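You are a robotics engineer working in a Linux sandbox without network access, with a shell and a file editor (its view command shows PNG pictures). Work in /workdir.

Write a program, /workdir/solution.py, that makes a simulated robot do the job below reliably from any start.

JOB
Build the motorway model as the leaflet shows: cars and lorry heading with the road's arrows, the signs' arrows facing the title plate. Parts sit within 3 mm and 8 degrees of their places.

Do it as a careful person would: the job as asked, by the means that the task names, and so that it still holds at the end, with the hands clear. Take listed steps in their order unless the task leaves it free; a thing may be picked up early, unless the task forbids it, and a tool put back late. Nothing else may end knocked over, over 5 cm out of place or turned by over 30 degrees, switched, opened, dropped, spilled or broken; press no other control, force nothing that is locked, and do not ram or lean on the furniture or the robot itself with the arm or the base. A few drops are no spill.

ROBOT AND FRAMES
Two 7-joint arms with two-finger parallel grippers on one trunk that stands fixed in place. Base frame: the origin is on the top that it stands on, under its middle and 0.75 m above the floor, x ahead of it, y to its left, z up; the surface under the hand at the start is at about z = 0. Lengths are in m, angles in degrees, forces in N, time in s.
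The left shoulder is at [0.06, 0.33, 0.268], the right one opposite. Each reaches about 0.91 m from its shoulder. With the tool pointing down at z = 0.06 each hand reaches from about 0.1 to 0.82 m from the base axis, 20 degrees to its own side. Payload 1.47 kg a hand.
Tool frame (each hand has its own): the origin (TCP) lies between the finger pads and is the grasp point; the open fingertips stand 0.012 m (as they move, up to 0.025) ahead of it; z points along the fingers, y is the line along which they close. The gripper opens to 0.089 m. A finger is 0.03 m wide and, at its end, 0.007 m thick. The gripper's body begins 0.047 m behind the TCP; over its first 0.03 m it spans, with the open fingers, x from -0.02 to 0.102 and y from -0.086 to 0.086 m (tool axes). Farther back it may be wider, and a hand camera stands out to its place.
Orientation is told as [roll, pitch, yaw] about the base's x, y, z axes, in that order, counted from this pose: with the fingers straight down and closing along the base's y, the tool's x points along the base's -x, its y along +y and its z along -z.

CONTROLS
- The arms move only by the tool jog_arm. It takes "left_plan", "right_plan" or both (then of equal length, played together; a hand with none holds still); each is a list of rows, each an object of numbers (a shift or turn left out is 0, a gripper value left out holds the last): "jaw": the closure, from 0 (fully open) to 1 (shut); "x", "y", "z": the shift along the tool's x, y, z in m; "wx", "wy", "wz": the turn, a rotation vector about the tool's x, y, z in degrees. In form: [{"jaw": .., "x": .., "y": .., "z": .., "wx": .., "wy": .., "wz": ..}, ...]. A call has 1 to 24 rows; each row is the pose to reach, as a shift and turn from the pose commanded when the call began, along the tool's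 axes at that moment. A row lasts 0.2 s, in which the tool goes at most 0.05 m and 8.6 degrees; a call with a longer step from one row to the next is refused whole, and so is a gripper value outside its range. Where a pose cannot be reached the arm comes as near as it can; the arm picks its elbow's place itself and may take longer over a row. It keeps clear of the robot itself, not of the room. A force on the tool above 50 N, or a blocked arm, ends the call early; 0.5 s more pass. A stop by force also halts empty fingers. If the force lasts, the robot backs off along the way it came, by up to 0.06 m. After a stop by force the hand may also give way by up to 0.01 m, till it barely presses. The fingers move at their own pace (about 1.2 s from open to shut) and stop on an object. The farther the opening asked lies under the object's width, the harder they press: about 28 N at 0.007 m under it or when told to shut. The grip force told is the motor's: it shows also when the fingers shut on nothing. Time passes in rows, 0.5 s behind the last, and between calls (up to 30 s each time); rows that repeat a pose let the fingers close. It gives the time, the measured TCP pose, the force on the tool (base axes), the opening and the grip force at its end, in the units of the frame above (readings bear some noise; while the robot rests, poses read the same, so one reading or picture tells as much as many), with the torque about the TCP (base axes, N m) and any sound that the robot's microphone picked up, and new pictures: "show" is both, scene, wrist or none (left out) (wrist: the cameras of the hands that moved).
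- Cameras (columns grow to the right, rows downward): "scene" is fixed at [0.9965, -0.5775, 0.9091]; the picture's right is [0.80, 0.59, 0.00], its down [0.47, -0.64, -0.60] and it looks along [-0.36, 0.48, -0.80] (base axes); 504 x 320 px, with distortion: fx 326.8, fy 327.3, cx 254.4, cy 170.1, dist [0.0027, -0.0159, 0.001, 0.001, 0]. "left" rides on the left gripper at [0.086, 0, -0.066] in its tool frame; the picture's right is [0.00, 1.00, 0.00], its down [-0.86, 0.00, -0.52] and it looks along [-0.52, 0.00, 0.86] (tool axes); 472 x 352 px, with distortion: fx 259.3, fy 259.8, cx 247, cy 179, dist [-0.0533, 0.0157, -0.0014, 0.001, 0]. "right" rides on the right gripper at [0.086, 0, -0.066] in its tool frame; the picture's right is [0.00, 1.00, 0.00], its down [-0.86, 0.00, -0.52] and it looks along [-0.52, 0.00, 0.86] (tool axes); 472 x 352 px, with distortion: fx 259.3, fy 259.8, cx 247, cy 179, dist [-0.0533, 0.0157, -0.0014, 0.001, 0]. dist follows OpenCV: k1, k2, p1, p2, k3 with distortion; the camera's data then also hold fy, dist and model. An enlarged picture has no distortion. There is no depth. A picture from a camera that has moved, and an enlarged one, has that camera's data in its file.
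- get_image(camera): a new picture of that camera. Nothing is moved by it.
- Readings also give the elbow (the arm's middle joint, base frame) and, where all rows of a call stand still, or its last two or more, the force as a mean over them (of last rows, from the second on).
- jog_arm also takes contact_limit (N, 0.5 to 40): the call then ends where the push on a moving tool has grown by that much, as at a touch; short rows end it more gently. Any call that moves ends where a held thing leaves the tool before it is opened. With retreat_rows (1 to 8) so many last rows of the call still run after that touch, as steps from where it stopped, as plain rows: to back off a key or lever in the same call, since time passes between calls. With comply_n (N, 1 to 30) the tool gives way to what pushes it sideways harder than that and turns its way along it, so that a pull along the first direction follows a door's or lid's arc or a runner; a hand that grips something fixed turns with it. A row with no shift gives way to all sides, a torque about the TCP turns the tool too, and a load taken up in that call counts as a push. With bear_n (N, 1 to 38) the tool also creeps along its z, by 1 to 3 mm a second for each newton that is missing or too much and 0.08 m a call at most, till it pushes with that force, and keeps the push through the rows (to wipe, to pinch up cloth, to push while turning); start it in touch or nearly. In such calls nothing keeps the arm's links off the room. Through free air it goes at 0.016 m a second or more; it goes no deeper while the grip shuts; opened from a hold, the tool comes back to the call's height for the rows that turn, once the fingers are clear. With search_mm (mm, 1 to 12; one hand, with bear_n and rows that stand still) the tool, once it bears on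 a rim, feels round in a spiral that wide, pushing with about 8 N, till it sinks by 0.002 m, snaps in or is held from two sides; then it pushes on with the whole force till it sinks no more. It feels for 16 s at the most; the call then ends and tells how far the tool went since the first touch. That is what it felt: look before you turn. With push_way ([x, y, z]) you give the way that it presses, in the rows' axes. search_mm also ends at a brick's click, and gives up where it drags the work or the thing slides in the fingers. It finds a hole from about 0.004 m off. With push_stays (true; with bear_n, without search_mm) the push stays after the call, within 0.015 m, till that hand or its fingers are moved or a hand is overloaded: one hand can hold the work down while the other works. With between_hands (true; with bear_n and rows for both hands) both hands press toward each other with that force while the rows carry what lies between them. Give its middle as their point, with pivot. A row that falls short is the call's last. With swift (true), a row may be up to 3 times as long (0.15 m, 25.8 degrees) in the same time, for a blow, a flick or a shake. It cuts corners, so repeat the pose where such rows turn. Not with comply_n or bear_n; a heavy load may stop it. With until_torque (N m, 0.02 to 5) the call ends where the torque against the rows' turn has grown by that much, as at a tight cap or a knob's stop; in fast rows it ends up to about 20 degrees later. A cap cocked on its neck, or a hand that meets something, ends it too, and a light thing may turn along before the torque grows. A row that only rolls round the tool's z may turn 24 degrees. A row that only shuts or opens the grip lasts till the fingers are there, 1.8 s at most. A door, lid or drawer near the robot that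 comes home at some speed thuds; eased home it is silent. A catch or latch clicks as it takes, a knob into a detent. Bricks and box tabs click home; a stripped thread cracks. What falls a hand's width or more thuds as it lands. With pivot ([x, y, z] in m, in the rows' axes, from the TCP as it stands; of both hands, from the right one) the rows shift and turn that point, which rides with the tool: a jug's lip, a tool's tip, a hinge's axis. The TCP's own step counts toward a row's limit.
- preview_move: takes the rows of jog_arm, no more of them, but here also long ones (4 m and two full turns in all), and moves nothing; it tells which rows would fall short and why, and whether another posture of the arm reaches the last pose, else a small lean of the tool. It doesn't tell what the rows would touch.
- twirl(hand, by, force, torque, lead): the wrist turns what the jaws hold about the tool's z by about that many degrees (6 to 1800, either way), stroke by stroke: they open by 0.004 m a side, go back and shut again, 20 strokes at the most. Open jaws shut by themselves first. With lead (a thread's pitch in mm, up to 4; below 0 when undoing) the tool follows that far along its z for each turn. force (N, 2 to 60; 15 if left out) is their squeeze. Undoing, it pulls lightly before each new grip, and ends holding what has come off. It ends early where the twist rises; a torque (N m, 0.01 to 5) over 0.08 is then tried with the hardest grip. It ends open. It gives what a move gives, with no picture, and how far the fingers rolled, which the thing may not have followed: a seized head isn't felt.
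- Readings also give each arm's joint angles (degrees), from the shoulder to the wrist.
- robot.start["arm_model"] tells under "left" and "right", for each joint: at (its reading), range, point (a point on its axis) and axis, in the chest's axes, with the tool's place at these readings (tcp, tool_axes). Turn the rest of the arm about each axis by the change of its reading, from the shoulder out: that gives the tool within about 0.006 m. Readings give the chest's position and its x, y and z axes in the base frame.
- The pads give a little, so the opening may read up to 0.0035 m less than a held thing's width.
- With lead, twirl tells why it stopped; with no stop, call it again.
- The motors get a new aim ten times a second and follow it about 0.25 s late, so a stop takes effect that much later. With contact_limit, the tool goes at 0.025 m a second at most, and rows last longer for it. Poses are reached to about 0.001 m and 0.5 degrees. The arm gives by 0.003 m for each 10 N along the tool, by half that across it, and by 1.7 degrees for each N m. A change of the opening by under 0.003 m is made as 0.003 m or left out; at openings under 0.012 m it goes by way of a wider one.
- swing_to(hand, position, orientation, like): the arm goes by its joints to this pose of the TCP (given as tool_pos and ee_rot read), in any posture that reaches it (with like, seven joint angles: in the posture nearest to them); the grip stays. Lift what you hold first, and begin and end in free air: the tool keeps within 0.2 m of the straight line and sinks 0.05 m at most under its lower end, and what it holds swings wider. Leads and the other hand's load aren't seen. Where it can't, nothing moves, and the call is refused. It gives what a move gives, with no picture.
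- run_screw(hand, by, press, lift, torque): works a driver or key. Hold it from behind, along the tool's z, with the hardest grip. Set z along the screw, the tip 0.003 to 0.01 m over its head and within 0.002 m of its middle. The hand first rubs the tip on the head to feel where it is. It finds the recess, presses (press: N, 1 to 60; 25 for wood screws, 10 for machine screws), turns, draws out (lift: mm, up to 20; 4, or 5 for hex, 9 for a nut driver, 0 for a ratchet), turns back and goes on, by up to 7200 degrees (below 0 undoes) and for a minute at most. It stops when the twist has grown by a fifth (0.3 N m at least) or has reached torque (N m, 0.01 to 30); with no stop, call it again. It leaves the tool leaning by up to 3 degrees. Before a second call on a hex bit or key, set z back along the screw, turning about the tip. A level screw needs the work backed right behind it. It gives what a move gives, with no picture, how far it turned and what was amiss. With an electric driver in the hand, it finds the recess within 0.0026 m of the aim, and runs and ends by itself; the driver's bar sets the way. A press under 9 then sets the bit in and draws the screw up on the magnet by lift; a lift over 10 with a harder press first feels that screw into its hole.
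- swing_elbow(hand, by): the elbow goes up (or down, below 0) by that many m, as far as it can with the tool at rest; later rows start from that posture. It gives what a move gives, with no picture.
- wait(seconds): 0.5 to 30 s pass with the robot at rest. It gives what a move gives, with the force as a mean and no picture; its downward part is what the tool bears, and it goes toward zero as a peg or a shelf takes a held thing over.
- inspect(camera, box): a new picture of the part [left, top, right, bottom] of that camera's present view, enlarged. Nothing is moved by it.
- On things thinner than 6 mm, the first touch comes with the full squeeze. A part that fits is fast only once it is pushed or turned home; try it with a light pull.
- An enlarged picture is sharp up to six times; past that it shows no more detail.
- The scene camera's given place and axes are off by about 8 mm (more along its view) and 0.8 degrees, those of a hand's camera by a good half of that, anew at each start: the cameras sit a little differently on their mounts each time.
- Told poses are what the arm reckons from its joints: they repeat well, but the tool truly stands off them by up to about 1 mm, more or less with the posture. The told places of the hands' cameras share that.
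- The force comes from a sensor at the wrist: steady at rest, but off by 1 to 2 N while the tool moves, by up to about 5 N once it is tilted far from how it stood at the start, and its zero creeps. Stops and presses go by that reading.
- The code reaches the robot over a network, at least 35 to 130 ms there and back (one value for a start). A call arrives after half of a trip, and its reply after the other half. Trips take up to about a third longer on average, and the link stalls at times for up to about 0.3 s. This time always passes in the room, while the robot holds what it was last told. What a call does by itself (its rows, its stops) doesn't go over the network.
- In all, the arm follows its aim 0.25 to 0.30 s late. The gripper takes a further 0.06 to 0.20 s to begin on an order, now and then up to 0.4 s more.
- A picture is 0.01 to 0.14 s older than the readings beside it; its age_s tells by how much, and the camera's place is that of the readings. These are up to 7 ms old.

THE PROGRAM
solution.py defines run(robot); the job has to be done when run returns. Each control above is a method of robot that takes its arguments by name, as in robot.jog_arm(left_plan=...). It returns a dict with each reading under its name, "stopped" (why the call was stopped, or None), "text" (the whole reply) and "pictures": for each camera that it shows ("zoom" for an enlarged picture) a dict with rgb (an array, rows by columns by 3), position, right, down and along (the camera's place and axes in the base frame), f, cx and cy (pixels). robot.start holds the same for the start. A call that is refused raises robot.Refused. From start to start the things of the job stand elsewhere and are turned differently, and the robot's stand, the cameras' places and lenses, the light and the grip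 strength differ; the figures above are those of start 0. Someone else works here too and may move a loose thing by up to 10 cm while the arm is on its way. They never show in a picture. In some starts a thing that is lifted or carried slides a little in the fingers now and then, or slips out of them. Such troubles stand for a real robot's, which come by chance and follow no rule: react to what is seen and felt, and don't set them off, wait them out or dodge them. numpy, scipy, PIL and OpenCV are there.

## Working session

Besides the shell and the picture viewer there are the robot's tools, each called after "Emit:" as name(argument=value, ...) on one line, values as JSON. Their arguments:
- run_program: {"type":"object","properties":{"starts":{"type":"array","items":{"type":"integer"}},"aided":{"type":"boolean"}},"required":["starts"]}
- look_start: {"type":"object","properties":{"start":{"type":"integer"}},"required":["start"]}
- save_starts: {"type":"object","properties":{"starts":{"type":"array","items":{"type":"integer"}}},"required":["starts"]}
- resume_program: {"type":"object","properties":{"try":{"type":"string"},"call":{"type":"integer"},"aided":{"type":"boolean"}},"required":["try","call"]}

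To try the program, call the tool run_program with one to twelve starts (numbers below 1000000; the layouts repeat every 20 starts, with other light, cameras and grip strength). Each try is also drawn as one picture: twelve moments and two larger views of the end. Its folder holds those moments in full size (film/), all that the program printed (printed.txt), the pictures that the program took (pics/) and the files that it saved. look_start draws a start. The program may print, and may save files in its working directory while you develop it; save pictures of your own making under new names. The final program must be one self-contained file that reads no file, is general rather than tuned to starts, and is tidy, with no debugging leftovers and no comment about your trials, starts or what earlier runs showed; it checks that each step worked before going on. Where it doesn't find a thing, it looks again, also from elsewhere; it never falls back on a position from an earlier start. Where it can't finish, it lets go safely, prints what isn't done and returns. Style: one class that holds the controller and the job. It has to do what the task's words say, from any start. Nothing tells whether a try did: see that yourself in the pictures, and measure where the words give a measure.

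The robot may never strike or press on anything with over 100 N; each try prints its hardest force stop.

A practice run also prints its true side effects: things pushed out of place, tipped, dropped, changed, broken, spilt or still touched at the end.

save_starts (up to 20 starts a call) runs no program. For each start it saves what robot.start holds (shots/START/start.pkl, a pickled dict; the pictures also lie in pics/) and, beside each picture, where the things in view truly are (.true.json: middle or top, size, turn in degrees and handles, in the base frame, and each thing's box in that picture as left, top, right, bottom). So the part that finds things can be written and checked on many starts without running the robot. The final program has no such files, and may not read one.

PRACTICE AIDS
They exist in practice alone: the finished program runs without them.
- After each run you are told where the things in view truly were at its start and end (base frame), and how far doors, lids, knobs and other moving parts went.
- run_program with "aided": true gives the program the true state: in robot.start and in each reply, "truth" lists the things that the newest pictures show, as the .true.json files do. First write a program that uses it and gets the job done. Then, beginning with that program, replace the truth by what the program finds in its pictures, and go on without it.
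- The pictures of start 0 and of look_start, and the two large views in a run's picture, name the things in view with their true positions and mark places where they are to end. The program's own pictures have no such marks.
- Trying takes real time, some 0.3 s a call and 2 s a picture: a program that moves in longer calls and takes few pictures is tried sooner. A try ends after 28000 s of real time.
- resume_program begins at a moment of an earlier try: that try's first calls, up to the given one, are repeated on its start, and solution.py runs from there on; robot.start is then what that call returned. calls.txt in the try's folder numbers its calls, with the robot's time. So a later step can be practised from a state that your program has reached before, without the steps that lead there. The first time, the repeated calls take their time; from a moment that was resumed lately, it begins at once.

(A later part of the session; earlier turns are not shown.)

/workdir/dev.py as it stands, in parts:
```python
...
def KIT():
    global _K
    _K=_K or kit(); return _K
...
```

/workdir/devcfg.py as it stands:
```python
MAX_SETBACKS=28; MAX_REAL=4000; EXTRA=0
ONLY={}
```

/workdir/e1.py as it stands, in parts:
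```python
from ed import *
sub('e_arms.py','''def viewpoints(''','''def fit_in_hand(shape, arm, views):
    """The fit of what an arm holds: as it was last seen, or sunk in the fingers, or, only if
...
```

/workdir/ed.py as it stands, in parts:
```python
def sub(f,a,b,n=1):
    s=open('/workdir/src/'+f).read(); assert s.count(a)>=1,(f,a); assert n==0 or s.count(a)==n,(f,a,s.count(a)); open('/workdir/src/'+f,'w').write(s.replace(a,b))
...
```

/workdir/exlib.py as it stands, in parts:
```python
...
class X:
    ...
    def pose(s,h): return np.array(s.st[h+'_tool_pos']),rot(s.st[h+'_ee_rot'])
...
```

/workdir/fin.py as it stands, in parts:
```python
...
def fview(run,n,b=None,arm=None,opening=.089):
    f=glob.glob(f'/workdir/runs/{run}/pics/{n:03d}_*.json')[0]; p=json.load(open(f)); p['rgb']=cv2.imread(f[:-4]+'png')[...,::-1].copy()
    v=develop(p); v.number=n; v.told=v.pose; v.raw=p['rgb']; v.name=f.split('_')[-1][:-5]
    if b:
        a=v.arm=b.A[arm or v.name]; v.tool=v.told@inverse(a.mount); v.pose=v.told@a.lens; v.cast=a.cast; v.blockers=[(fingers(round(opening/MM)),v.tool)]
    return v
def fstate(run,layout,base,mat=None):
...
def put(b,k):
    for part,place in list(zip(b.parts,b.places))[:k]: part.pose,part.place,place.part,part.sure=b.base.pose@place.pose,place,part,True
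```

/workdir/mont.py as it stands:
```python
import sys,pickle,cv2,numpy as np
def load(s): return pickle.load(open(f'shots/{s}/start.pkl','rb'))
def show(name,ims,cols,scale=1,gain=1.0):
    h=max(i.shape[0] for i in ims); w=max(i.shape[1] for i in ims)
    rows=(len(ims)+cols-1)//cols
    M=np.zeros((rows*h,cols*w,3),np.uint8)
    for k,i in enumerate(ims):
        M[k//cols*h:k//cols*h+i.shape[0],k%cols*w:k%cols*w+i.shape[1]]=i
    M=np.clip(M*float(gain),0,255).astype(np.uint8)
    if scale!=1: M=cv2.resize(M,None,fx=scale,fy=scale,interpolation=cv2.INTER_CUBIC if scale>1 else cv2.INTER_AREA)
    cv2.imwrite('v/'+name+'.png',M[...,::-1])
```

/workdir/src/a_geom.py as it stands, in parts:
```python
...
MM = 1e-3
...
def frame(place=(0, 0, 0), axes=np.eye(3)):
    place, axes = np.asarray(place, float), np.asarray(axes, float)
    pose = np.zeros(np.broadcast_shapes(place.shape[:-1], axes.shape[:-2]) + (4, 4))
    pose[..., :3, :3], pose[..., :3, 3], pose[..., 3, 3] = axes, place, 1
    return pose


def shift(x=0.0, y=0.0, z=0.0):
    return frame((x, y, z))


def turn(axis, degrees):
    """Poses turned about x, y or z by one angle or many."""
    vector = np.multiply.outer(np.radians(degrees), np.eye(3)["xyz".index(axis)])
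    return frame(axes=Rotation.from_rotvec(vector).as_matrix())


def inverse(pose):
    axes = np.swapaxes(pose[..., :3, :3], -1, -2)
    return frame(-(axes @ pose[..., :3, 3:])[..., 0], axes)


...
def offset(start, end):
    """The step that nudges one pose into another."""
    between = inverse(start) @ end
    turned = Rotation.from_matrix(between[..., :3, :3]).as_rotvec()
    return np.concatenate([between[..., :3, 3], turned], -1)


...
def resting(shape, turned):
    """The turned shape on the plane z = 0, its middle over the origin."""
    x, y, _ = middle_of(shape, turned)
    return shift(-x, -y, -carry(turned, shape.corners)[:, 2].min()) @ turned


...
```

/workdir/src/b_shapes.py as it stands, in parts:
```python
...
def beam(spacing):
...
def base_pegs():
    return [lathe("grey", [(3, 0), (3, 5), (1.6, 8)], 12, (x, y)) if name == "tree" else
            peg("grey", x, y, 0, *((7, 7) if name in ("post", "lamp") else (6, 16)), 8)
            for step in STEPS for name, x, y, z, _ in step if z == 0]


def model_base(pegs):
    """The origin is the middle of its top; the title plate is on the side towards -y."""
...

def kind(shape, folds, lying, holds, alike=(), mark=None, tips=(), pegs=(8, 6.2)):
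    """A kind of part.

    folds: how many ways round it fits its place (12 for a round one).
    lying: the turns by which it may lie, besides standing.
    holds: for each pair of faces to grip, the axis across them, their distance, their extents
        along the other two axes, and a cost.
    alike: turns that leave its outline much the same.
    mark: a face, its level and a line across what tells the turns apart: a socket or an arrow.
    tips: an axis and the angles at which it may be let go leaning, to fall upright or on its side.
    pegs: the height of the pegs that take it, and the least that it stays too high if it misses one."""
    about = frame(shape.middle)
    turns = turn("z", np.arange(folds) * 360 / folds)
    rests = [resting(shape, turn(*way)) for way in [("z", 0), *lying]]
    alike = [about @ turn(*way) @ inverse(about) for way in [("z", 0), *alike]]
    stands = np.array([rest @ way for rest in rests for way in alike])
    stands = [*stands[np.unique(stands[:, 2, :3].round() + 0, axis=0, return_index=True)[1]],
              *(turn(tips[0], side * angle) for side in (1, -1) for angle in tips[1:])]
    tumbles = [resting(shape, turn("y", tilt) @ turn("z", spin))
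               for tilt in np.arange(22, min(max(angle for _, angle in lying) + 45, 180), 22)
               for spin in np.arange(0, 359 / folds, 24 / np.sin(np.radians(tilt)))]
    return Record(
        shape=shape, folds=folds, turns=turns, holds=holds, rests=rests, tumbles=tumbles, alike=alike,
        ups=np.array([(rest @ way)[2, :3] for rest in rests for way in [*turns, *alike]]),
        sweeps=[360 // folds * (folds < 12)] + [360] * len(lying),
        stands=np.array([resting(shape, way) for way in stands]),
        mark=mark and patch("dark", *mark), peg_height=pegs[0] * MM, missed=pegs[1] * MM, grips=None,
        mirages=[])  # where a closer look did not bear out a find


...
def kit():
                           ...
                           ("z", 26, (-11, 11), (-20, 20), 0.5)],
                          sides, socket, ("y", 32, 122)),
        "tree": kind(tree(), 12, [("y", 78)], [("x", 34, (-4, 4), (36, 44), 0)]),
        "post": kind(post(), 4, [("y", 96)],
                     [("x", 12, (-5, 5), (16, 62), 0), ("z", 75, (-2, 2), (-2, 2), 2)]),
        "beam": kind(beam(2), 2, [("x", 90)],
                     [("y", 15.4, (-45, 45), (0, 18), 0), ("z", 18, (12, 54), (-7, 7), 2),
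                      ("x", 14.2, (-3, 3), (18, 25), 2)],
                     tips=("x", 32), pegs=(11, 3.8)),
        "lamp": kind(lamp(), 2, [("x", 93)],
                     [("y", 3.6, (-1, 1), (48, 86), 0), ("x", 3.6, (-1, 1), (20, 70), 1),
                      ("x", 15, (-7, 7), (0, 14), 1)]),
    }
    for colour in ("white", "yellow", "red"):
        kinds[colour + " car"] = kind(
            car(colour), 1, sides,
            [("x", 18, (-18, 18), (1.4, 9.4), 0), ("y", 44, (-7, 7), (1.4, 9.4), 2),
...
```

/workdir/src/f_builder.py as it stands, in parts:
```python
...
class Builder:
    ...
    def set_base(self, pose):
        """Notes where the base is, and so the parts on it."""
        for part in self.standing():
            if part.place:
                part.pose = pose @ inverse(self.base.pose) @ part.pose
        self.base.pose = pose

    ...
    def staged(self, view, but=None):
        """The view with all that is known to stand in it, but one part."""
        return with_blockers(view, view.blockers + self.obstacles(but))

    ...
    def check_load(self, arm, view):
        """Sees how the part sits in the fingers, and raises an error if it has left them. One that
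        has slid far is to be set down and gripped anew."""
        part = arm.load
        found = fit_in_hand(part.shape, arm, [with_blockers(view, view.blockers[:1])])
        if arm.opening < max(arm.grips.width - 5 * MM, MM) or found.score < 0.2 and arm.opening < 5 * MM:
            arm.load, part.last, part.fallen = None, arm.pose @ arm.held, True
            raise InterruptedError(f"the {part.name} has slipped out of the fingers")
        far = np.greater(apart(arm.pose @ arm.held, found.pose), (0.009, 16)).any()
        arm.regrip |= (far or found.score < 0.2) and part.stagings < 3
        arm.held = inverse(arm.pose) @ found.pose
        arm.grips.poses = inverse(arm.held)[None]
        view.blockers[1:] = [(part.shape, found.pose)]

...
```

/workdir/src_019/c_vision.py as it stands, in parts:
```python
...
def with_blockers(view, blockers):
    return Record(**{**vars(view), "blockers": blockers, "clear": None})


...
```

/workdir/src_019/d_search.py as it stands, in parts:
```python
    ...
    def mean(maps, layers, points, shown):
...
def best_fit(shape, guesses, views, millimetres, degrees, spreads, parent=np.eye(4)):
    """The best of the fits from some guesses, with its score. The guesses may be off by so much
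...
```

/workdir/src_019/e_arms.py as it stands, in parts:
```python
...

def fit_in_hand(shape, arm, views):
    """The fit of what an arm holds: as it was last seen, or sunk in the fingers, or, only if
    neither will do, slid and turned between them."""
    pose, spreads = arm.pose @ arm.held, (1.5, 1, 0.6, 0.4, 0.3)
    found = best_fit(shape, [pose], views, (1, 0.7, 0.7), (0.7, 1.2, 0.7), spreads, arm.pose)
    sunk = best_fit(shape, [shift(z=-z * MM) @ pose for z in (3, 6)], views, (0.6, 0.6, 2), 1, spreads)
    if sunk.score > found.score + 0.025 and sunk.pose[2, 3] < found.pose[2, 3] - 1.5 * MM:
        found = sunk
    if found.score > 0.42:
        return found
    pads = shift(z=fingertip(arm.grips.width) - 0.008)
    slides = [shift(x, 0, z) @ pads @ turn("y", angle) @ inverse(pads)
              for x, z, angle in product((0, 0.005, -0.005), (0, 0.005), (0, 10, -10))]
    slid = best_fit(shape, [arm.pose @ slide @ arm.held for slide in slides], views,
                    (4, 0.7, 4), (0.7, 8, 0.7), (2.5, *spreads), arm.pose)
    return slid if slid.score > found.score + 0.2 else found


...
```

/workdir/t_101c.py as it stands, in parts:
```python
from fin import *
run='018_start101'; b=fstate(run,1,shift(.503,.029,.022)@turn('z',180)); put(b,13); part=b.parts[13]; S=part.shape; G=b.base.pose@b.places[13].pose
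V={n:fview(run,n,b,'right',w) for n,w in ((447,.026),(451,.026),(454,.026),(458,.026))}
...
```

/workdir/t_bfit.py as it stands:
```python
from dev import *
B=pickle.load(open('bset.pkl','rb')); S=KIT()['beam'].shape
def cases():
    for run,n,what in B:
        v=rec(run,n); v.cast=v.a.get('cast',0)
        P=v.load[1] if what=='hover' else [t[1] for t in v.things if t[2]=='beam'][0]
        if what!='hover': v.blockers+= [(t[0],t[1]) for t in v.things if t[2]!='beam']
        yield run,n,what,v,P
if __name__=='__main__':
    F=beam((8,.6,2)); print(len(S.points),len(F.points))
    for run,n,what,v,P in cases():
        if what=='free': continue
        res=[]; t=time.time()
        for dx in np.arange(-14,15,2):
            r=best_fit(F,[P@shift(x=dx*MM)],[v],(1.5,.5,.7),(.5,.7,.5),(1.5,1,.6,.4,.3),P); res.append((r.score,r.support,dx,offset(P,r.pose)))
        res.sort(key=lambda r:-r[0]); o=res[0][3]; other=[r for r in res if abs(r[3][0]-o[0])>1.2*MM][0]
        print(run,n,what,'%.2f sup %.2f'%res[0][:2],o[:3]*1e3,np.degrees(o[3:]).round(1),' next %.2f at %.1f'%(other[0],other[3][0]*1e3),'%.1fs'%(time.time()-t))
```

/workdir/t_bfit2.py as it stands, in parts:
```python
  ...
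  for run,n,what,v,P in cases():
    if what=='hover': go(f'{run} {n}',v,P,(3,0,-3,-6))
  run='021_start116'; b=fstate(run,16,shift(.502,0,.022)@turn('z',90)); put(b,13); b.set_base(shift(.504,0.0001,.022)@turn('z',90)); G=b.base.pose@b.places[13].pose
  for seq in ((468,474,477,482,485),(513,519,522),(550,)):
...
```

```bash
cd /workdir && python3 - <<'E'
from ed import sub
sub('b_shapes.py',"def kind(shape, folds, lying, holds, alike=(), mark=None, tips=(), pegs=(8, 6.2)):","def kind(shape, folds, lying, holds, alike=(), mark=None, tips=(), pegs=(8, 6.2), details=None):",1)
sub('b_shapes.py','''the least that it stays too high if it misses one."""
''','''the least that it stays too high if it misses one.
    details: for close fits of a long part, its shape with the short edges sampled more densely. As it
        looks much the same when slid along its length, these fits set out from many slides."""
    slides = sorted(range(-14, 15, 2), key=abs) if details else [0]
''',1)
sub('b_shapes.py','''        stands=np.array([resting(shape, way) for way in stands]),
''','''        stands=np.array([resting(shape, way) for way in stands]),
        details=details or shape, slides=frame(np.outer(slides, (MM, 0, 0))),
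''',1)
sub('b_shapes.py','pegs=(11, 3.8)),','pegs=(11, 3.8), details=beam((8, 0.6, 2))),',1)
sub('e_arms.py','def fit_in_hand(shape, arm, views):','def fit_in_hand(arm, views):',1)
sub('e_arms.py','''    pose, spreads = arm.pose @ arm.held, (1.5, 1, 0.6, 0.4, 0.3)
    found = best_fit(shape, [pose], views, (1, 0.7, 0.7), (0.7, 1.2, 0.7), spreads, arm.pose)
    sunk = best_fit(shape, [shift(z=-z * MM) @ pose for z in (3, 6)], views, (0.6, 0.6, 2), 1, spreads)
''','''    shape, spreads = arm.load.kind.details, (1.5, 1, 0.6, 0.4, 0.3)
    poses = arm.pose @ arm.held @ arm.load.kind.slides
    found = best_fit(shape, poses, views, (1, 0.7, 0.7), (0.7, 1.2, 0.7), spreads, arm.pose)
    lowered = [shift(z=-z * MM) @ pose for z in (3, 6) for pose in poses]
    sunk = best_fit(shape, lowered, views, (0.6, 0.6, 2), 1, spreads)
''',1)
sub('f_builder.py','fit_in_hand(part.shape, arm, [','fit_in_hand(arm, [',1)
E
sed -n '/^def build/,/hulls =/p' src/a_geom.py
cat > t_bfit3.py <<'E'
from t_bfit import *
from fin import *
K=KIT()['beam']; Kold=Record(**{**vars(K),'details':K.shape,'slides':K.slides[:1]})
def arm_of(v,held,k): return Record(pose=v.tool,held=held,load=Record(kind=k),grips=Record(width=.0154))
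def st(o): return '(%5.1f %4.1f %4.1f |%4.1f %4.1f %4.1f)'%(*(o[:3]*1e3),*np.degrees(o[3:]))
def trial(tag,v,P):
    s=tag
    for k in (Kold,K):
        a=arm_of(v,inverse(v.tool)@P,k); f=fit_in_hand(a,[v]); s+='  %.2f %s'%(f.score,st(offset(P,f.pose)))
    for _ in range(3): a.held=inverse(v.tool)@f.pose; g=f; f=fit_in_hand(a,[v])
    s+=' x4 '+st(offset(P,f.pose))
    errs=[]
    for dx,dz,p in ((5,0,0),(-7,1,0),(3,3,0),(-3,4,1),(11,0,-1),(1,0,2.5),(0,-2,0)):
        a.held=inverse(v.tool)@P@shift(dx*MM,0,dz*MM)@turn('y',p); h=fit_in_hand(a,[v]); errs.append(offset(g.pose,h.pose)[[0,2]]*1e3)
    print(s,' x err',np.array(errs)[:,0].round(1))
for run,n,what,v,P in cases():
    if what=='hover': trial(f'{run} {n}',v,P)
run='021_start116'; b=fstate(run,16,shift(.502,0,.022)@turn('z',90)); put(b,13); b.set_base(shift(.504,0.0001,.022)@turn('z',90)); G=b.base.pose@b.places[13].pose
for seq in ((468,474,485),(513,519,522),(550,)):
    for n in seq:
        v=fview(run,n,b,'left',.015)
        if n==seq[0]: held=inverse(v.tool)@shift(z=.023)@G
        trial(f'116 {n}',v,v.tool@held)
E
python3 t_bfit3.py | grep -v "right 0\|left 0"
```

```text
def build(solids, marks=(), spacing=1.5, grain=2.5, slack=0.7):
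    """Samples the edges of a shape at that spacing and its faces at that grain. The true edges
    may lie off them by the slack."""
    hulls = [ConvexHull(body.corners) for body in solids]
012_start22 83  0.74 ( -0.3  0.0  0.7 |-0.3  0.5  0.1)  0.70 (  0.0  0.0  0.2 |-0.0  0.1 -0.1) x4 ( -0.0  0.0  0.3 |-0.1  0.2 -0.1)  x err [ 0.1 -0.   0.2  0.1  0.  -1.1  1.9]
013_start45 85  0.72 (  0.4 -0.6  0.5 |-0.5 -0.6  0.0)  0.68 (  0.2 -0.3  0.2 |-0.0 -0.4 -0.0) x4 (  0.3 -0.6  0.3 |-0.5 -0.5  0.0)  x err [-0.1 -0.  -0.2  0.4  0.  -1.1 -0.7]
013_start55 94  0.55 (  0.2  0.5  0.5 |-0.5 -0.0  0.1)  0.51 (  1.6  0.5 -3.3 |-0.7 -1.0 -0.1) x4 (  1.6  0.8 -3.4 |-0.9 -1.1  0.2)  x err [-0.1 -0.2 -0.1 -8.8 -0.  -1.  -1.6]
013_start55 95  0.56 (  0.5 -0.3  0.2 |-0.1 -0.3  0.0)  0.53 (  1.3 -0.0 -3.7 | 0.1 -0.2 -0.1) x4 (  1.3  0.0 -3.7 | 0.3 -0.2 -0.1)  x err [-0.  -0.  -0.  -0.1  0.  -5.6 -0.3]
013_start55 96  0.57 (  0.1 -0.1  0.1 |-0.2 -0.2 -0.0)  0.54 (  0.6  0.1 -3.7 |-0.0  0.3 -0.2) x4 (  0.8  0.1 -4.0 | 0.1  0.0 -0.2)  x err [ 0.  -0.   0.  -0.   0.  -0.3 -1. ]
013_start55 97  0.61 (  0.6 -0.1 -0.0 |-0.2 -0.1 -0.0)  0.57 (  0.3  0.0 -3.5 |-0.2  0.6 -0.0) x4 (  0.3 -0.1 -3.6 |-0.3  0.6 -0.0)  x err [ 0.3  0.3  0.3  0.2  0.4 -1.3 -0.2]
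013_start55 100  0.60 ( -0.7 -0.4  0.3 |-0.3  1.4 -0.2)  0.54 ( -0.3 -0.0  0.3 |-0.1  0.2  0.0) x4 ( -0.3 -0.2  0.3 |-0.6  0.3  0.1)  x err [ 0.1  0.  -0.1 -0.1  0.1 -0.7  0.9]
013_start56 84  0.67 ( -1.0  0.4  1.1 | 0.0  1.2  0.4)  0.64 ( -0.3  0.3 -0.4 |-0.2 -0.1  0.3) x4 ( -0.2  0.3 -0.5 |-0.3 -0.1  0.3)  x err [ 0.  -0.2 -0.1 -0.3 -0.1 -2.4  0.2]
014_start30 70  0.61 (  0.4 -0.5  0.1 | 0.0 -0.2 -0.1)  0.61 ( -0.0 -0.3  0.7 |-0.1  0.2 -0.2) x4 ( -0.1 -0.4  0.8 |-0.5  0.3 -0.2)  x err [ 0.2  0.1  0.3  0.2  0.4 -1.1  2.3]
014_start41 70  0.71 (  1.0  0.1  0.6 | 0.2 -2.3 -0.3)  0.64 ( -0.3 -0.0 -0.5 | 0.0 -0.2 -0.4) x4 ( -0.4  0.0 -0.6 | 0.0 -0.1 -0.5)  x err [ 0.9 -0.  -0.2 -0.5  0.9 -2.2  0. ]
014_start65 68  0.57 (  0.1 -0.2  0.3 | 0.0  0.0  0.5)  0.52 (  0.4 -0.2  0.6 | 0.0 -0.2  0.4) x4 (  0.8 -0.3  0.9 |-0.1 -0.5  0.4)  x err [-0.   0.1  0.1  0.   0.1 -3.4 -2.4]
014_start68 67  0.59 ( -0.4  0.4  0.1 |-0.3  0.3 -0.3)  0.59 (  0.0 -0.4  0.8 | 0.1  0.2  0.5) x4 (  0.1 -0.4  0.9 | 0.2  0.1  0.5)  x err [ 0.2  0.2  0.4  0.1  0.7 -2.8 -1.8]
015_start26 74  0.65 ( -0.1 -0.4  0.2 |-0.2 -0.1 -0.0)  0.66 ( -0.3 -0.2  0.4 |-0.1  0.1  0.1) x4 ( -0.4 -0.3  0.6 |-0.6  0.2  0.0)  x err [ 0.  -0.2 -0.2 -0.6  0.1 -2.   0.7]
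015_start37 82  0.65 ( -0.1 -0.5 -0.0 |-0.1 -0.3  0.1)  0.63 ( -0.3 -0.3  0.4 |-0.1 -0.1  0.2) x4 ( -0.6 -0.4  0.7 |-0.6  0.1  0.2)  x err [ 0.  -0.3 -1.5 -0.4  0.2 -1.4  1.1]
015_start39 88  0.66 ( -0.1 -0.6  0.1 |-0.3  0.3 -0.0)  0.60 (  0.4 -0.4  0.7 |-0.1 -0.1  0.1) x4 (  0.6 -0.5  0.9 |-0.5 -0.2  0.1)  x err [-0.1  0.1  0.1  0.  -0.1 -2.6 -2.9]
015_start43 70  0.54 ( -0.1  0.4 -0.3 |-0.2 -0.1 -0.2)  0.49 (  0.3 -0.4  0.4 | 0.2 -0.3  0.5) x4 (  0.4 -0.5  0.6 | 0.1 -0.5  0.5)  x err [-0.   0.1  0.4  0.  -0.  -3.  -0.4]
016_start31 72  0.64 (  0.8  0.2  1.0 | 0.2 -0.3 -0.3)  0.59 (  0.8  0.0 -0.5 | 0.1 -0.1 -0.1) x4 (  0.8  0.3 -0.6 | 0.3 -0.1 -0.3)  x err [ 0.2  1.1 -0.  -0.1  0.2 -3.7 -0.6]
016_start33 67  0.64 (  1.0  0.1  1.9 | 0.4 -0.9 -0.2)  0.55 (  0.6 -0.2 -0.6 | 0.0 -0.1 -0.1) x4 (  0.6 -0.3 -0.6 |-0.2 -0.1 -0.2)  x err [ 0.1  0.4  0.  -0.   0.2 -0.7 -0.6]
016_start38 78  0.63 (  0.1 -0.4  0.1 | 0.0 -0.5 -0.2)  0.65 ( -0.3  0.0  0.6 |-0.1 -0.2  0.1) x4 ( -0.5 -0.1  0.8 |-0.6 -0.1 -0.0)  x err [ 0.1 -0.1 -1.4 -0.3  0.1 -1.9  2.5]
016_start46 75  0.70 ( -0.1 -0.3  0.5 |-0.6  0.5 -0.3)  0.64 (  0.1 -0.0  0.1 |-0.1  0.2 -0.2) x4 (  0.1 -0.2  0.2 |-0.5  0.2 -0.2)  x err [-0.  -0.   0.1  0.1  0.1 -0.8  0. ]
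016_start85 97  0.45 (  0.0  0.0  0.1 | 0.0  0.1  0.4)  0.42 (  0.2 -0.1  0.3 | 0.1 -0.1  0.1) x4 (  0.3 -0.1  0.4 | 0.0 -0.1 -0.1)  x err [ 0.   0.2  0.3  0.2  0.  -3.4 -2.2]
017_start47 70  0.64 ( -0.3 -0.3  0.7 | 0.3  0.1  0.5)  0.62 (  0.1 -0.4  1.0 | 0.1 -0.3 -0.0) x4 (  0.5 -0.6  1.1 |-0.3 -0.6 -0.0)  x err [-0.1  0.   0.1 -3.3  0.  -3.3 -2.8]
017_start52 72  0.63 ( -0.6  0.4  1.7 | 0.0  1.0  0.3)  0.57 (  0.0 -0.0  0.8 | 0.0  0.1 -0.2) x4 ( -0.0 -0.1  0.8 |-0.0  0.1 -0.2)  x err [ 0.   0.   0.4 -0.3  0.1 -0.9  0.1]
017_start54 79  0.57 (  0.5  0.1  1.1 |-0.1 -2.1  0.0)  0.55 (  1.4 -0.0 -0.0 |-0.0 -0.2 -0.2) x4 (  1.5 -0.1 -0.0 |-0.2 -0.3 -0.2)  x err [-0.  -0.  -0.1 -0.2  0.  -0.9 -0.2]
017_start66 87  0.61 ( -0.1 -0.4 -0.3 |-0.1 -0.4 -0.1)  0.59 ( -0.5 -0.2  0.1 |-0.1  0.0 -0.1) x4 ( -0.5 -0.4  0.1 |-0.6  0.1 -0.2)  x err [-0.  -0.  -0.5 -0.7  0.1 -0.2  1.1]
116 468  0.59 (  0.2 -0.1  0.8 | 0.1  0.5  0.1)  0.60 ( -0.4 -0.3 -3.4 | 0.1 -0.9  0.1) x4 ( -0.3 -0.7 -3.4 |-0.2 -1.0  0.3)  x err [-0.1 -0.2 -0.2 -0.8 -0.1 -2.6 -0.6]
116 474  0.59 (  0.4 -0.1  0.7 | 0.1  0.6  0.1)  0.59 ( -0.4 -0.3 -3.3 | 0.1 -0.9  0.1) x4 ( -0.4 -0.6 -3.3 |-0.2 -0.9  0.3)  x err [-0.1 -0.1 -0.2 -0.7 -0.1 -2.6 -0.5]
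116 485  0.59 (  0.2 -0.1  0.9 | 0.1  0.5  0.2)  0.60 ( -0.4 -0.3 -3.3 | 0.1 -0.8  0.1) x4 ( -0.4 -0.7 -3.3 |-0.3 -0.9  0.3)  x err [-0.2 -0.2 -0.3 -0.9 -0.1 -2.6 -0.5]
116 513  0.57 ( -0.1 -0.3  0.5 | 0.0  2.4 -0.3)  0.62 (-12.2 -0.1  0.4 |-0.1  0.2 -0.1) x4 (-12.3 -0.3  0.5 |-0.4  0.3 -0.1)  x err [ 2.5  0.   1.  -0.4  9.5 -0.3  1.1]
116 519  0.57 (  0.3 -0.4 -0.1 | 0.1  1.2 -0.0)  0.58 (-11.8 -0.3  0.3 |-0.0  1.6  0.1) x4 (-12.6 -0.3  1.0 |-0.5  2.1  0.0)  x err [ 3.  -0.2  1.4 -0.4  9.5 -0.3  4.2]
116 522  0.57 (  0.3 -0.4 -0.0 | 0.1  1.2  0.0)  0.58 (-12.0 -0.2  0.4 |-0.0  1.7  0.2) x4 (-12.8 -0.3  1.3 |-0.7  2.3 -0.0)  x err [ 3.4  0.   1.8 -0.1  9.9 -0.   2.9]
116 550  0.43 ( -0.4 -0.2 -0.3 | 1.3  0.1  0.1)  0.44 ( -0.4 -0.5 -0.5 | 0.3  0.2  0.1) x4 ( -0.4 -0.5 -0.5 | 0.4  0.2  0.1)  x err [-0.7 -0.1 -0.9 -0.  -0.8  0.2  0. ]
```

```bash
cd /workdir && cat > t_bfit4.py <<'E'
from t_bfit import *
K=KIT()['beam']
def arm_of(v,held,k): return Record(pose=v.tool,held=held,load=Record(kind=k),grips=Record(width=.0154))
def sl(xs,zs,ps): return np.array([shift(x*MM,0,z*MM)@turn('y',p) for z in zs for p in ps for x in sorted(xs,key=abs)])
V={'A':sl(range(-14,15,2),(0,),(0,)),'B':sl(range(-14,15,2),(0,),(0,2,-2)),'C':sl(range(-14,15,2),(0,2),(0,2,-2)),'D':sl(range(-12,13,3),(0,2),(0,2,-2))}
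C=[(run,n,v,P) for run,n,what,v,P in cases() if what=='hover' and not (run.endswith('55') and n in(94,95,97))][int(sys.argv[1])::2]
ref={}
for run,n,v,P in C:
    a=arm_of(v,inverse(v.tool)@P,K); f=fit_in_hand(a,[v]); a.held=inverse(v.tool)@f.pose; ref[run,n]=fit_in_hand(a,[v]).pose
pert=((0,0,0),(5,0,0),(-3,4,1),(1,0,2.5),(0,0,-2),(0,-2,0),(2,1,4))
for name,s in V.items():
    k=Record(**{**vars(K),'slides':s}); E=[]; t=time.time()
    for run,n,v,P in C:
        R=ref[run,n]; row=[]
        for dx,dz,p in pert:
            h=fit_in_hand(arm_of(v,inverse(v.tool)@R@shift(dx*MM,0,dz*MM)@turn('y',p),k),[v]); o=offset(R,h.pose); row.append((o[0]*1e3,o[2]*1e3,np.degrees(o[4])))
        E.append(row)
    E=np.abs(np.array(E)); print(name,'%.1fs'%((time.time()-t)/len(C)/len(pert)),'x>1.2:',(E[...,0]>1.2).sum(0),'mean x',E[...,0].mean(0).round(1),'z',E[...,1].mean(0).round(1),'p',E[...,2].mean(0).round(1),flush=True)
E
OMP_NUM_THREADS=1 timeout 570 python3 t_bfit4.py 0 > o0.txt & OMP_NUM_THREADS=1 timeout 570 python3 t_bfit4.py 1 > o1.txt; wait; cat o0.txt o1.txt
```

```text
A 0.6s x>1.2: [ 0  0  0  4  3  1 11] mean x [0.  0.2 0.5 1.2 0.6 1.3 2.7] z [0.  0.1 0.3 0.3 0.2 1.  1.6] p [0.  0.2 0.4 1.9 0.9 0.4 3.4]
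B 1.7s x>1.2: [1 1 0 0 1 0 2] mean x [0.2 0.3 0.5 0.2 0.3 0.2 0.9] z [0.1 0.1 0.3 0.1 0.1 0.9 0.9] p [0.2 0.4 0.5 0.2 0.4 0.5 1.2]
C 3.4s x>1.2: [1 2 0 1 1 1 2] mean x [0.2 0.4 0.5 0.6 0.4 0.3 0.8] z [0.2 0.2 0.3 0.3 0.4 0.2 1.1] p [0.3 0.4 0.5 0.6 0.6 0.4 1.2]
A 0.6s x>1.2: [ 0  0  0  8  2  0 11] mean x [0.  0.1 0.4 1.7 0.4 0.3 3.1] z [0.  0.1 0.3 0.4 0.1 0.7 1.5] p [0.  0.1 0.3 2.2 0.7 0.3 3.7]
B 1.7s x>1.2: [0 0 0 0 0 2 4] mean x [0.  0.1 0.4 0.1 0.1 1.  1.1] z [0.  0.1 0.3 0.1 0.1 0.7 0.8] p [0.  0.1 0.3 0.1 0.1 0.8 1.1]
C 3.5s x>1.2: [0 1 0 1 0 0 3] mean x [0.  0.3 0.4 0.2 0.2 0.2 1. ] z [0.  0.2 0.3 0.2 0.2 0.2 0.7] p [0.  0.2 0.3 0.2 0.1 0.1 1.1]
```

```bash
cd /workdir && cat > t_bfit5.py <<'E'
from t_bfit import *
from fin import *
K=KIT()['beam']
def st(o): return '(%5.1f %4.1f %4.1f |%4.1f %4.1f %4.1f)'%(*(o[:3]*1e3),*np.degrees(o[3:]))
def sit(tag,v,goal):
    s=tag
    for sh in (K.shape,K.details):
        home=best_fit(sh,[goal],[v],0.5,(0.4,0.4,2),(1.5,1,0.6,0.4))
        others=[shift(z=K.peg_height)@goal,*(goal@turn('z',(0,180)))]
        other=best_fit(sh,others,[v],3,4,(3,2,1.2,0.7,0.4))
        s+='  | home %.2f other %.2f %s'%(home.score,other.score,st(offset(goal,other.pose)))
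    print(s)
for run,n,what,v,P in cases():
    if what=='free' and P[2,3]>.05:
        d=v.d; 
        v2=with_blockers(v,v.blockers+[(S,P)]); bp=model_base(base_pegs())
        fb=best_fit(bp,[d['base']],[v2],(2,2,.6),(.1,.1,.5),(2.5,1.5,.8,.5,.3))
        sit(f'{run} {n}',v,fb.pose@inverse(d['base'])@P)
run='018_start101'; b=fstate(run,1,shift(.503,.029,.022)@turn('z',180)); put(b,13); G=b.base.pose@b.places[13].pose
for n in (447,451,454,458): sit(f'101 {n}',b.staged(fview(run,n,b,'right',.026)),G)
run='021_start116'; b=fstate(run,16,shift(.502,0,.022)@turn('z',90)); put(b,13); b.set_base(shift(.504,0.0001,.022)@turn('z',90)); G=b.base.pose@b.places[13].pose
for n in (530,557): sit(f'116 {n}',b.staged(fview(run,n,b,'left',.026)),G)
E
python3 t_bfit5.py | grep -v "right 0\|left 0"
```

```text
012_start22 84  | home 0.69 other 0.64 ( -2.8 -0.1  7.4 | 0.1  3.0 -0.1)  | home 0.63 other 0.65 ( -0.3 -0.8 -0.2 |-1.4  0.3  0.0)
013_start45 86  | home 0.64 other 0.66 (  3.2  0.5  8.8 |-4.6 -0.6 179.7)  | home 0.58 other 0.65 (  0.7 -1.0  1.5 |-0.1  3.5 179.9)
013_start55 101  | home 0.57 other 0.57 ( -0.3  1.0  9.3 | 0.6 -1.7  0.1)  | home 0.51 other 0.51 (  0.2 -0.1 -0.2 | 1.7 -2.2 -179.9)
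013_start56 85  | home 0.67 other 0.64 ( -2.2  0.4  5.6 | 1.3  2.1  0.2)  | home 0.55 other 0.61 (  0.7  0.2 -2.1 | 1.4  0.1 -179.5)
014_start30 71  | home 0.55 other 0.63 ( -3.6  0.9 10.0 | 0.5  3.0  0.1)  | home 0.49 other 0.54 ( -0.5 -0.5  2.4 |-0.0 -1.8 -179.9)
014_start41 71  | home 0.58 other 0.53 (  2.1 -0.5  6.2 |-1.7 -2.8  0.3)  | home 0.52 other 0.54 ( -0.9 -0.0 -0.7 | 0.1 -0.3  0.4)
014_start65 69  | home 0.56 other 0.57 (  3.5  1.3  8.1 |-5.0 -1.8 179.6)  | home 0.46 other 0.49 (  0.5 -0.1  0.1 |-0.3  2.4 179.7)
014_start68 68  | home 0.70 other 0.70 (  3.5  0.5  8.2 |-4.9 -1.1 179.7)  | home 0.63 other 0.66 (  0.7 -0.9  0.9 |-2.2 -0.4 -0.3)
015_start26 75  | home 0.67 other 0.67 ( -3.0  0.3  7.5 | 0.3  2.8 -0.1)  | home 0.62 other 0.62 ( -0.1 -0.9 -0.2 | 0.3 -2.4 -180.0)
015_start37 83  | home 0.63 other 0.63 ( -3.3  0.4  9.4 |-5.0  1.2 -179.9)  | home 0.55 other 0.56 ( -0.1 -0.8  0.9 | 0.1 -1.9 -179.9)
015_start39 89  | home 0.69 other 0.67 (  2.9  1.0  8.4 | 4.8  2.0 -179.9)  | home 0.57 other 0.59 (  0.5 -0.6  0.9 |-2.0 -0.2  0.1)
015_start43 71  | home 0.59 other 0.61 (  4.0 -0.4  8.7 | 5.2  1.3 -179.8)  | home 0.50 other 0.56 (  1.0 -0.8  0.9 |-0.1 -0.4  0.1)
016_start31 73  | home 0.74 other 0.71 (  2.3  0.3  4.7 | 3.1  2.0 -179.9)  | home 0.63 other 0.65 ( -0.1 -0.1 -1.1 |-0.1  0.3 -180.0)
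016_start33 68  | home 0.63 other 0.61 (  4.5  0.3  6.5 | 1.1 -2.2  0.0)  | home 0.55 other 0.55 ( -0.2 -0.1 -1.2 | 0.1 -0.1 179.6)
016_start38 79  | home 0.69 other 0.67 ( -2.7  0.8  7.5 | 1.4  2.5  0.3)  | home 0.61 other 0.62 (  0.0 -0.6  0.2 |-1.4 -0.3  0.2)
016_start46 76  | home 0.69 other 0.67 ( -2.4 -0.1  7.3 |-0.1  3.0 -0.0)  | home 0.62 other 0.63 ( -0.0 -1.5 -0.5 | 0.1 -4.0 -179.9)
016_start85 98  | home 0.47 other 0.48 (  3.5  0.3  7.6 |-4.8 -2.3 179.7)  | home 0.45 other 0.45 (  0.3 -0.8  0.0 |-1.3 -0.3 -0.2)
017_start47 71  | home 0.64 other 0.65 (  3.9  0.8  7.2 |-4.6 -2.0 179.8)  | home 0.60 other 0.60 (  1.0 -0.7  0.1 |-2.0 -0.3 -0.1)
017_start52 73  | home 0.59 other 0.58 ( -2.2  0.4  6.4 | 1.7  2.8 -0.1)  | home 0.53 other 0.53 (  0.2  0.0 -0.6 |-0.6  0.6 -179.8)
017_start54 80  | home 0.59 other 0.57 (  1.0  1.2  9.3 |-0.6  1.1 -0.0)  | home 0.56 other 0.56 (  1.2  0.2 -0.6 |-0.7  0.3  0.0)
017_start66 88  | home 0.61 other 0.58 ( -2.7  0.2  8.0 |-1.5  3.1 -0.2)  | home 0.55 other 0.55 ( -0.0 -0.8  0.2 |-0.1  3.6 179.9)
101 447  | home 0.37 other 0.45 ( -0.5 -0.1  3.6 | 2.8  4.7 179.4)  | home 0.29 other 0.37 ( -0.8  0.6  4.6 | 3.4  1.1 179.4)
101 451  | home 0.18 other 0.65 ( -1.2  0.6  6.6 | 0.5  2.4 -0.6)  | home 0.17 other 0.59 ( -1.4  0.8  6.7 | 0.4  2.6 -0.7)
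101 454  | home 0.32 other 0.67 (  1.1  0.1 12.2 |-1.9 -0.4 -0.1)  | home 0.20 other 0.50 (  0.1  0.0 11.3 |-2.0 -0.1 -0.1)
101 458  | home 0.63 other 0.70 (  4.5 -0.0  6.1 | 0.4 -1.9  0.1)  | home 0.66 other 0.70 (  0.4  1.0  1.1 | 1.6 -0.1  0.3)
116 530  | home 0.07 other 0.05 ( -0.9 -0.4 10.5 |-1.3  0.9 -1.7)  | home 0.07 other 0.08 ( -0.1  1.0 10.6 | 0.6 -1.0 -0.9)
116 557  | home 0.62 other 0.53 (  0.1 -1.0  0.2 | 2.0 -0.0  0.0)  | home 0.52 other 0.49 ( -0.1 -0.9 -0.1 | 0.0  0.8 -179.7)
```

```bash
cd /workdir; ls; cat mk.sh; diff -r src src_019; wc -l src/*.py; cmp <(cat src_019/*.py) solution.py && echo same
```

```text
basefit0.pkl
basefit1.pkl
basefit2.pkl
bg.sh
bset.pkl
cal.pkl
cl.py
cols2.pkl
cols_009_start20.pkl
cols_009_start23.pkl
colstat.pkl
colstat.py
colstat2.py
dev.py
devcfg.py
e1.py
e2.py
ed.py
ends.py
endv.py
errs.py
ex1.py
ex2.py
exlib.py
f3.txt
f4.txt
f5.txt
fake.py
fin.py
fitbase.py
fitbase2.py
fitparts.py
fk
geo.py
leaves.pkl
lg.sh
m1.py
mk.sh
mont.py
null.pkl
o0.txt
o1.txt
o2.txt
old1
old2
parts.pkl
pics
probe_tail.py
runs
shots
snap
snap_0300
snapsrc
solution.py
src
src_016
src_017
src_018
src_019
start0
t1.py
t2.py
t3.py
t_101.py
t_101b.py
t_101c.py
t_116.py
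t_116b.py
t_arm.py
t_b3.py
t_beam.py
t_beam2.py
t_bfit.py
t_bfit2.py
t_bfit3.py
t_bfit4.py
t_bfit5.py
t_big.py
t_bset.py
t_byaw.py
t_car.py
t_col.py
t_col2.py
t_drift.py
t_drop.py
t_find.py
t_flip.py
t_hull.py
t_ik.py
t_leaf.py
t_load.py
t_load2.py
t_low.py
t_mark.py
t_null.py
t_perch.py
t_perch2.py
t_route.py
t_scene.py
t_search.py
t_sh.py
t_tree.py
t_tum.py
t_tw.py
t_wrap.py
tail.py
truth.py
v
vw.py
#!/bin/bash
# mk.sh dev  -> with logging wrapper ; mk.sh -> final
cd /workdir
if [ "$1" = dev ]; then cat src/*.py tail.py devcfg.py > solution.py; else cat src/*.py > solution.py; fi
python3 -c "import ast,sys; ast.parse(open('solution.py').read())" && wc -l solution.py
diff -r src/a_geom.py src_019/a_geom.py
193c193
<     counts = np.round(np.linalg.norm((end - start) / spacing, axis=1) / MM + 0.1).astype(int)
---
>     counts = np.round(np.linalg.norm(end - start, axis=1) / (spacing * MM) + 0.1).astype(int)
diff -r src/b_shapes.py src_019/b_shapes.py
47c47
< def beam(spacing):
---
> def beam():
55c55
<     return build([block("grey", 238, 16.1, (0, 18))] + pegs, braces + rails + holes, spacing, 3, 1.0)
---
>     return build([block("grey", 238, 16.1, (0, 18))] + pegs, braces + rails + holes, 2, 3, 1.0)
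101c101
< def kind(shape, folds, lying, holds, alike=(), mark=None, tips=(), pegs=(8, 6.2), details=None):
---
> def kind(shape, folds, lying, holds, alike=(), mark=None, tips=(), pegs=(8, 6.2)):
111,114c111
<     pegs: the height of the pegs that take it, and the least that it stays too high if it misses one.
<     details: for close fits of a long part, its shape with the short edges sampled more densely. As it
<         looks much the same when slid along its length, these fits set out from many slides."""
<     slides = sorted(range(-14, 15, 2), key=abs) if details else [0]
---
>     pegs: the height of the pegs that take it, and the least that it stays too high if it misses one."""
130d126
<         details=details or shape, slides=frame(np.outer(slides, (MM, 0, 0))),
161c157
<         "beam": kind(beam(2), 2, [("x", 90)],
---
>         "beam": kind(beam(), 2, [("x", 90)],
164c160
<                      tips=("x", 32), pegs=(11, 3.8), details=beam((8, 0.6, 2))),
---
>                      tips=("x", 32), pegs=(11, 3.8)),
diff -r src/e_arms.py src_019/e_arms.py
219c219
< def fit_in_hand(arm, views):
---
> def fit_in_hand(shape, arm, views):
222,226c222,224
<     shape, spreads = arm.load.kind.details, (1.5, 1, 0.6, 0.4, 0.3)
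<     poses = arm.pose @ arm.held @ arm.load.kind.slides
<     found = best_fit(shape, poses, views, (1, 0.7, 0.7), (0.7, 1.2, 0.7), spreads, arm.pose)
<     lowered = [shift(z=-z * MM) @ pose for z in (3, 6) for pose in poses]
<     sunk = best_fit(shape, lowered, views, (0.6, 0.6, 2), 1, spreads)
---
>     pose, spreads = arm.pose @ arm.held, (1.5, 1, 0.6, 0.4, 0.3)
>     found = best_fit(shape, [pose], views, (1, 0.7, 0.7), (0.7, 1.2, 0.7), spreads, arm.pose)
>     sunk = best_fit(shape, [shift(z=-z * MM) @ pose for z in (3, 6)], views, (0.6, 0.6, 2), 1, spreads)
diff -r src/f_builder.py src_019/f_builder.py
894c894
<         found = fit_in_hand(arm, [with_blockers(view, view.blockers[:1])])
---
>         found = fit_in_hand(part.shape, arm, [with_blockers(view, view.blockers[:1])])
   240 src/a_geom.py
   180 src/b_shapes.py
   171 src/c_vision.py
   290 src/d_search.py
   262 src/e_arms.py
  1048 src/f_builder.py
  2191 total
same
```

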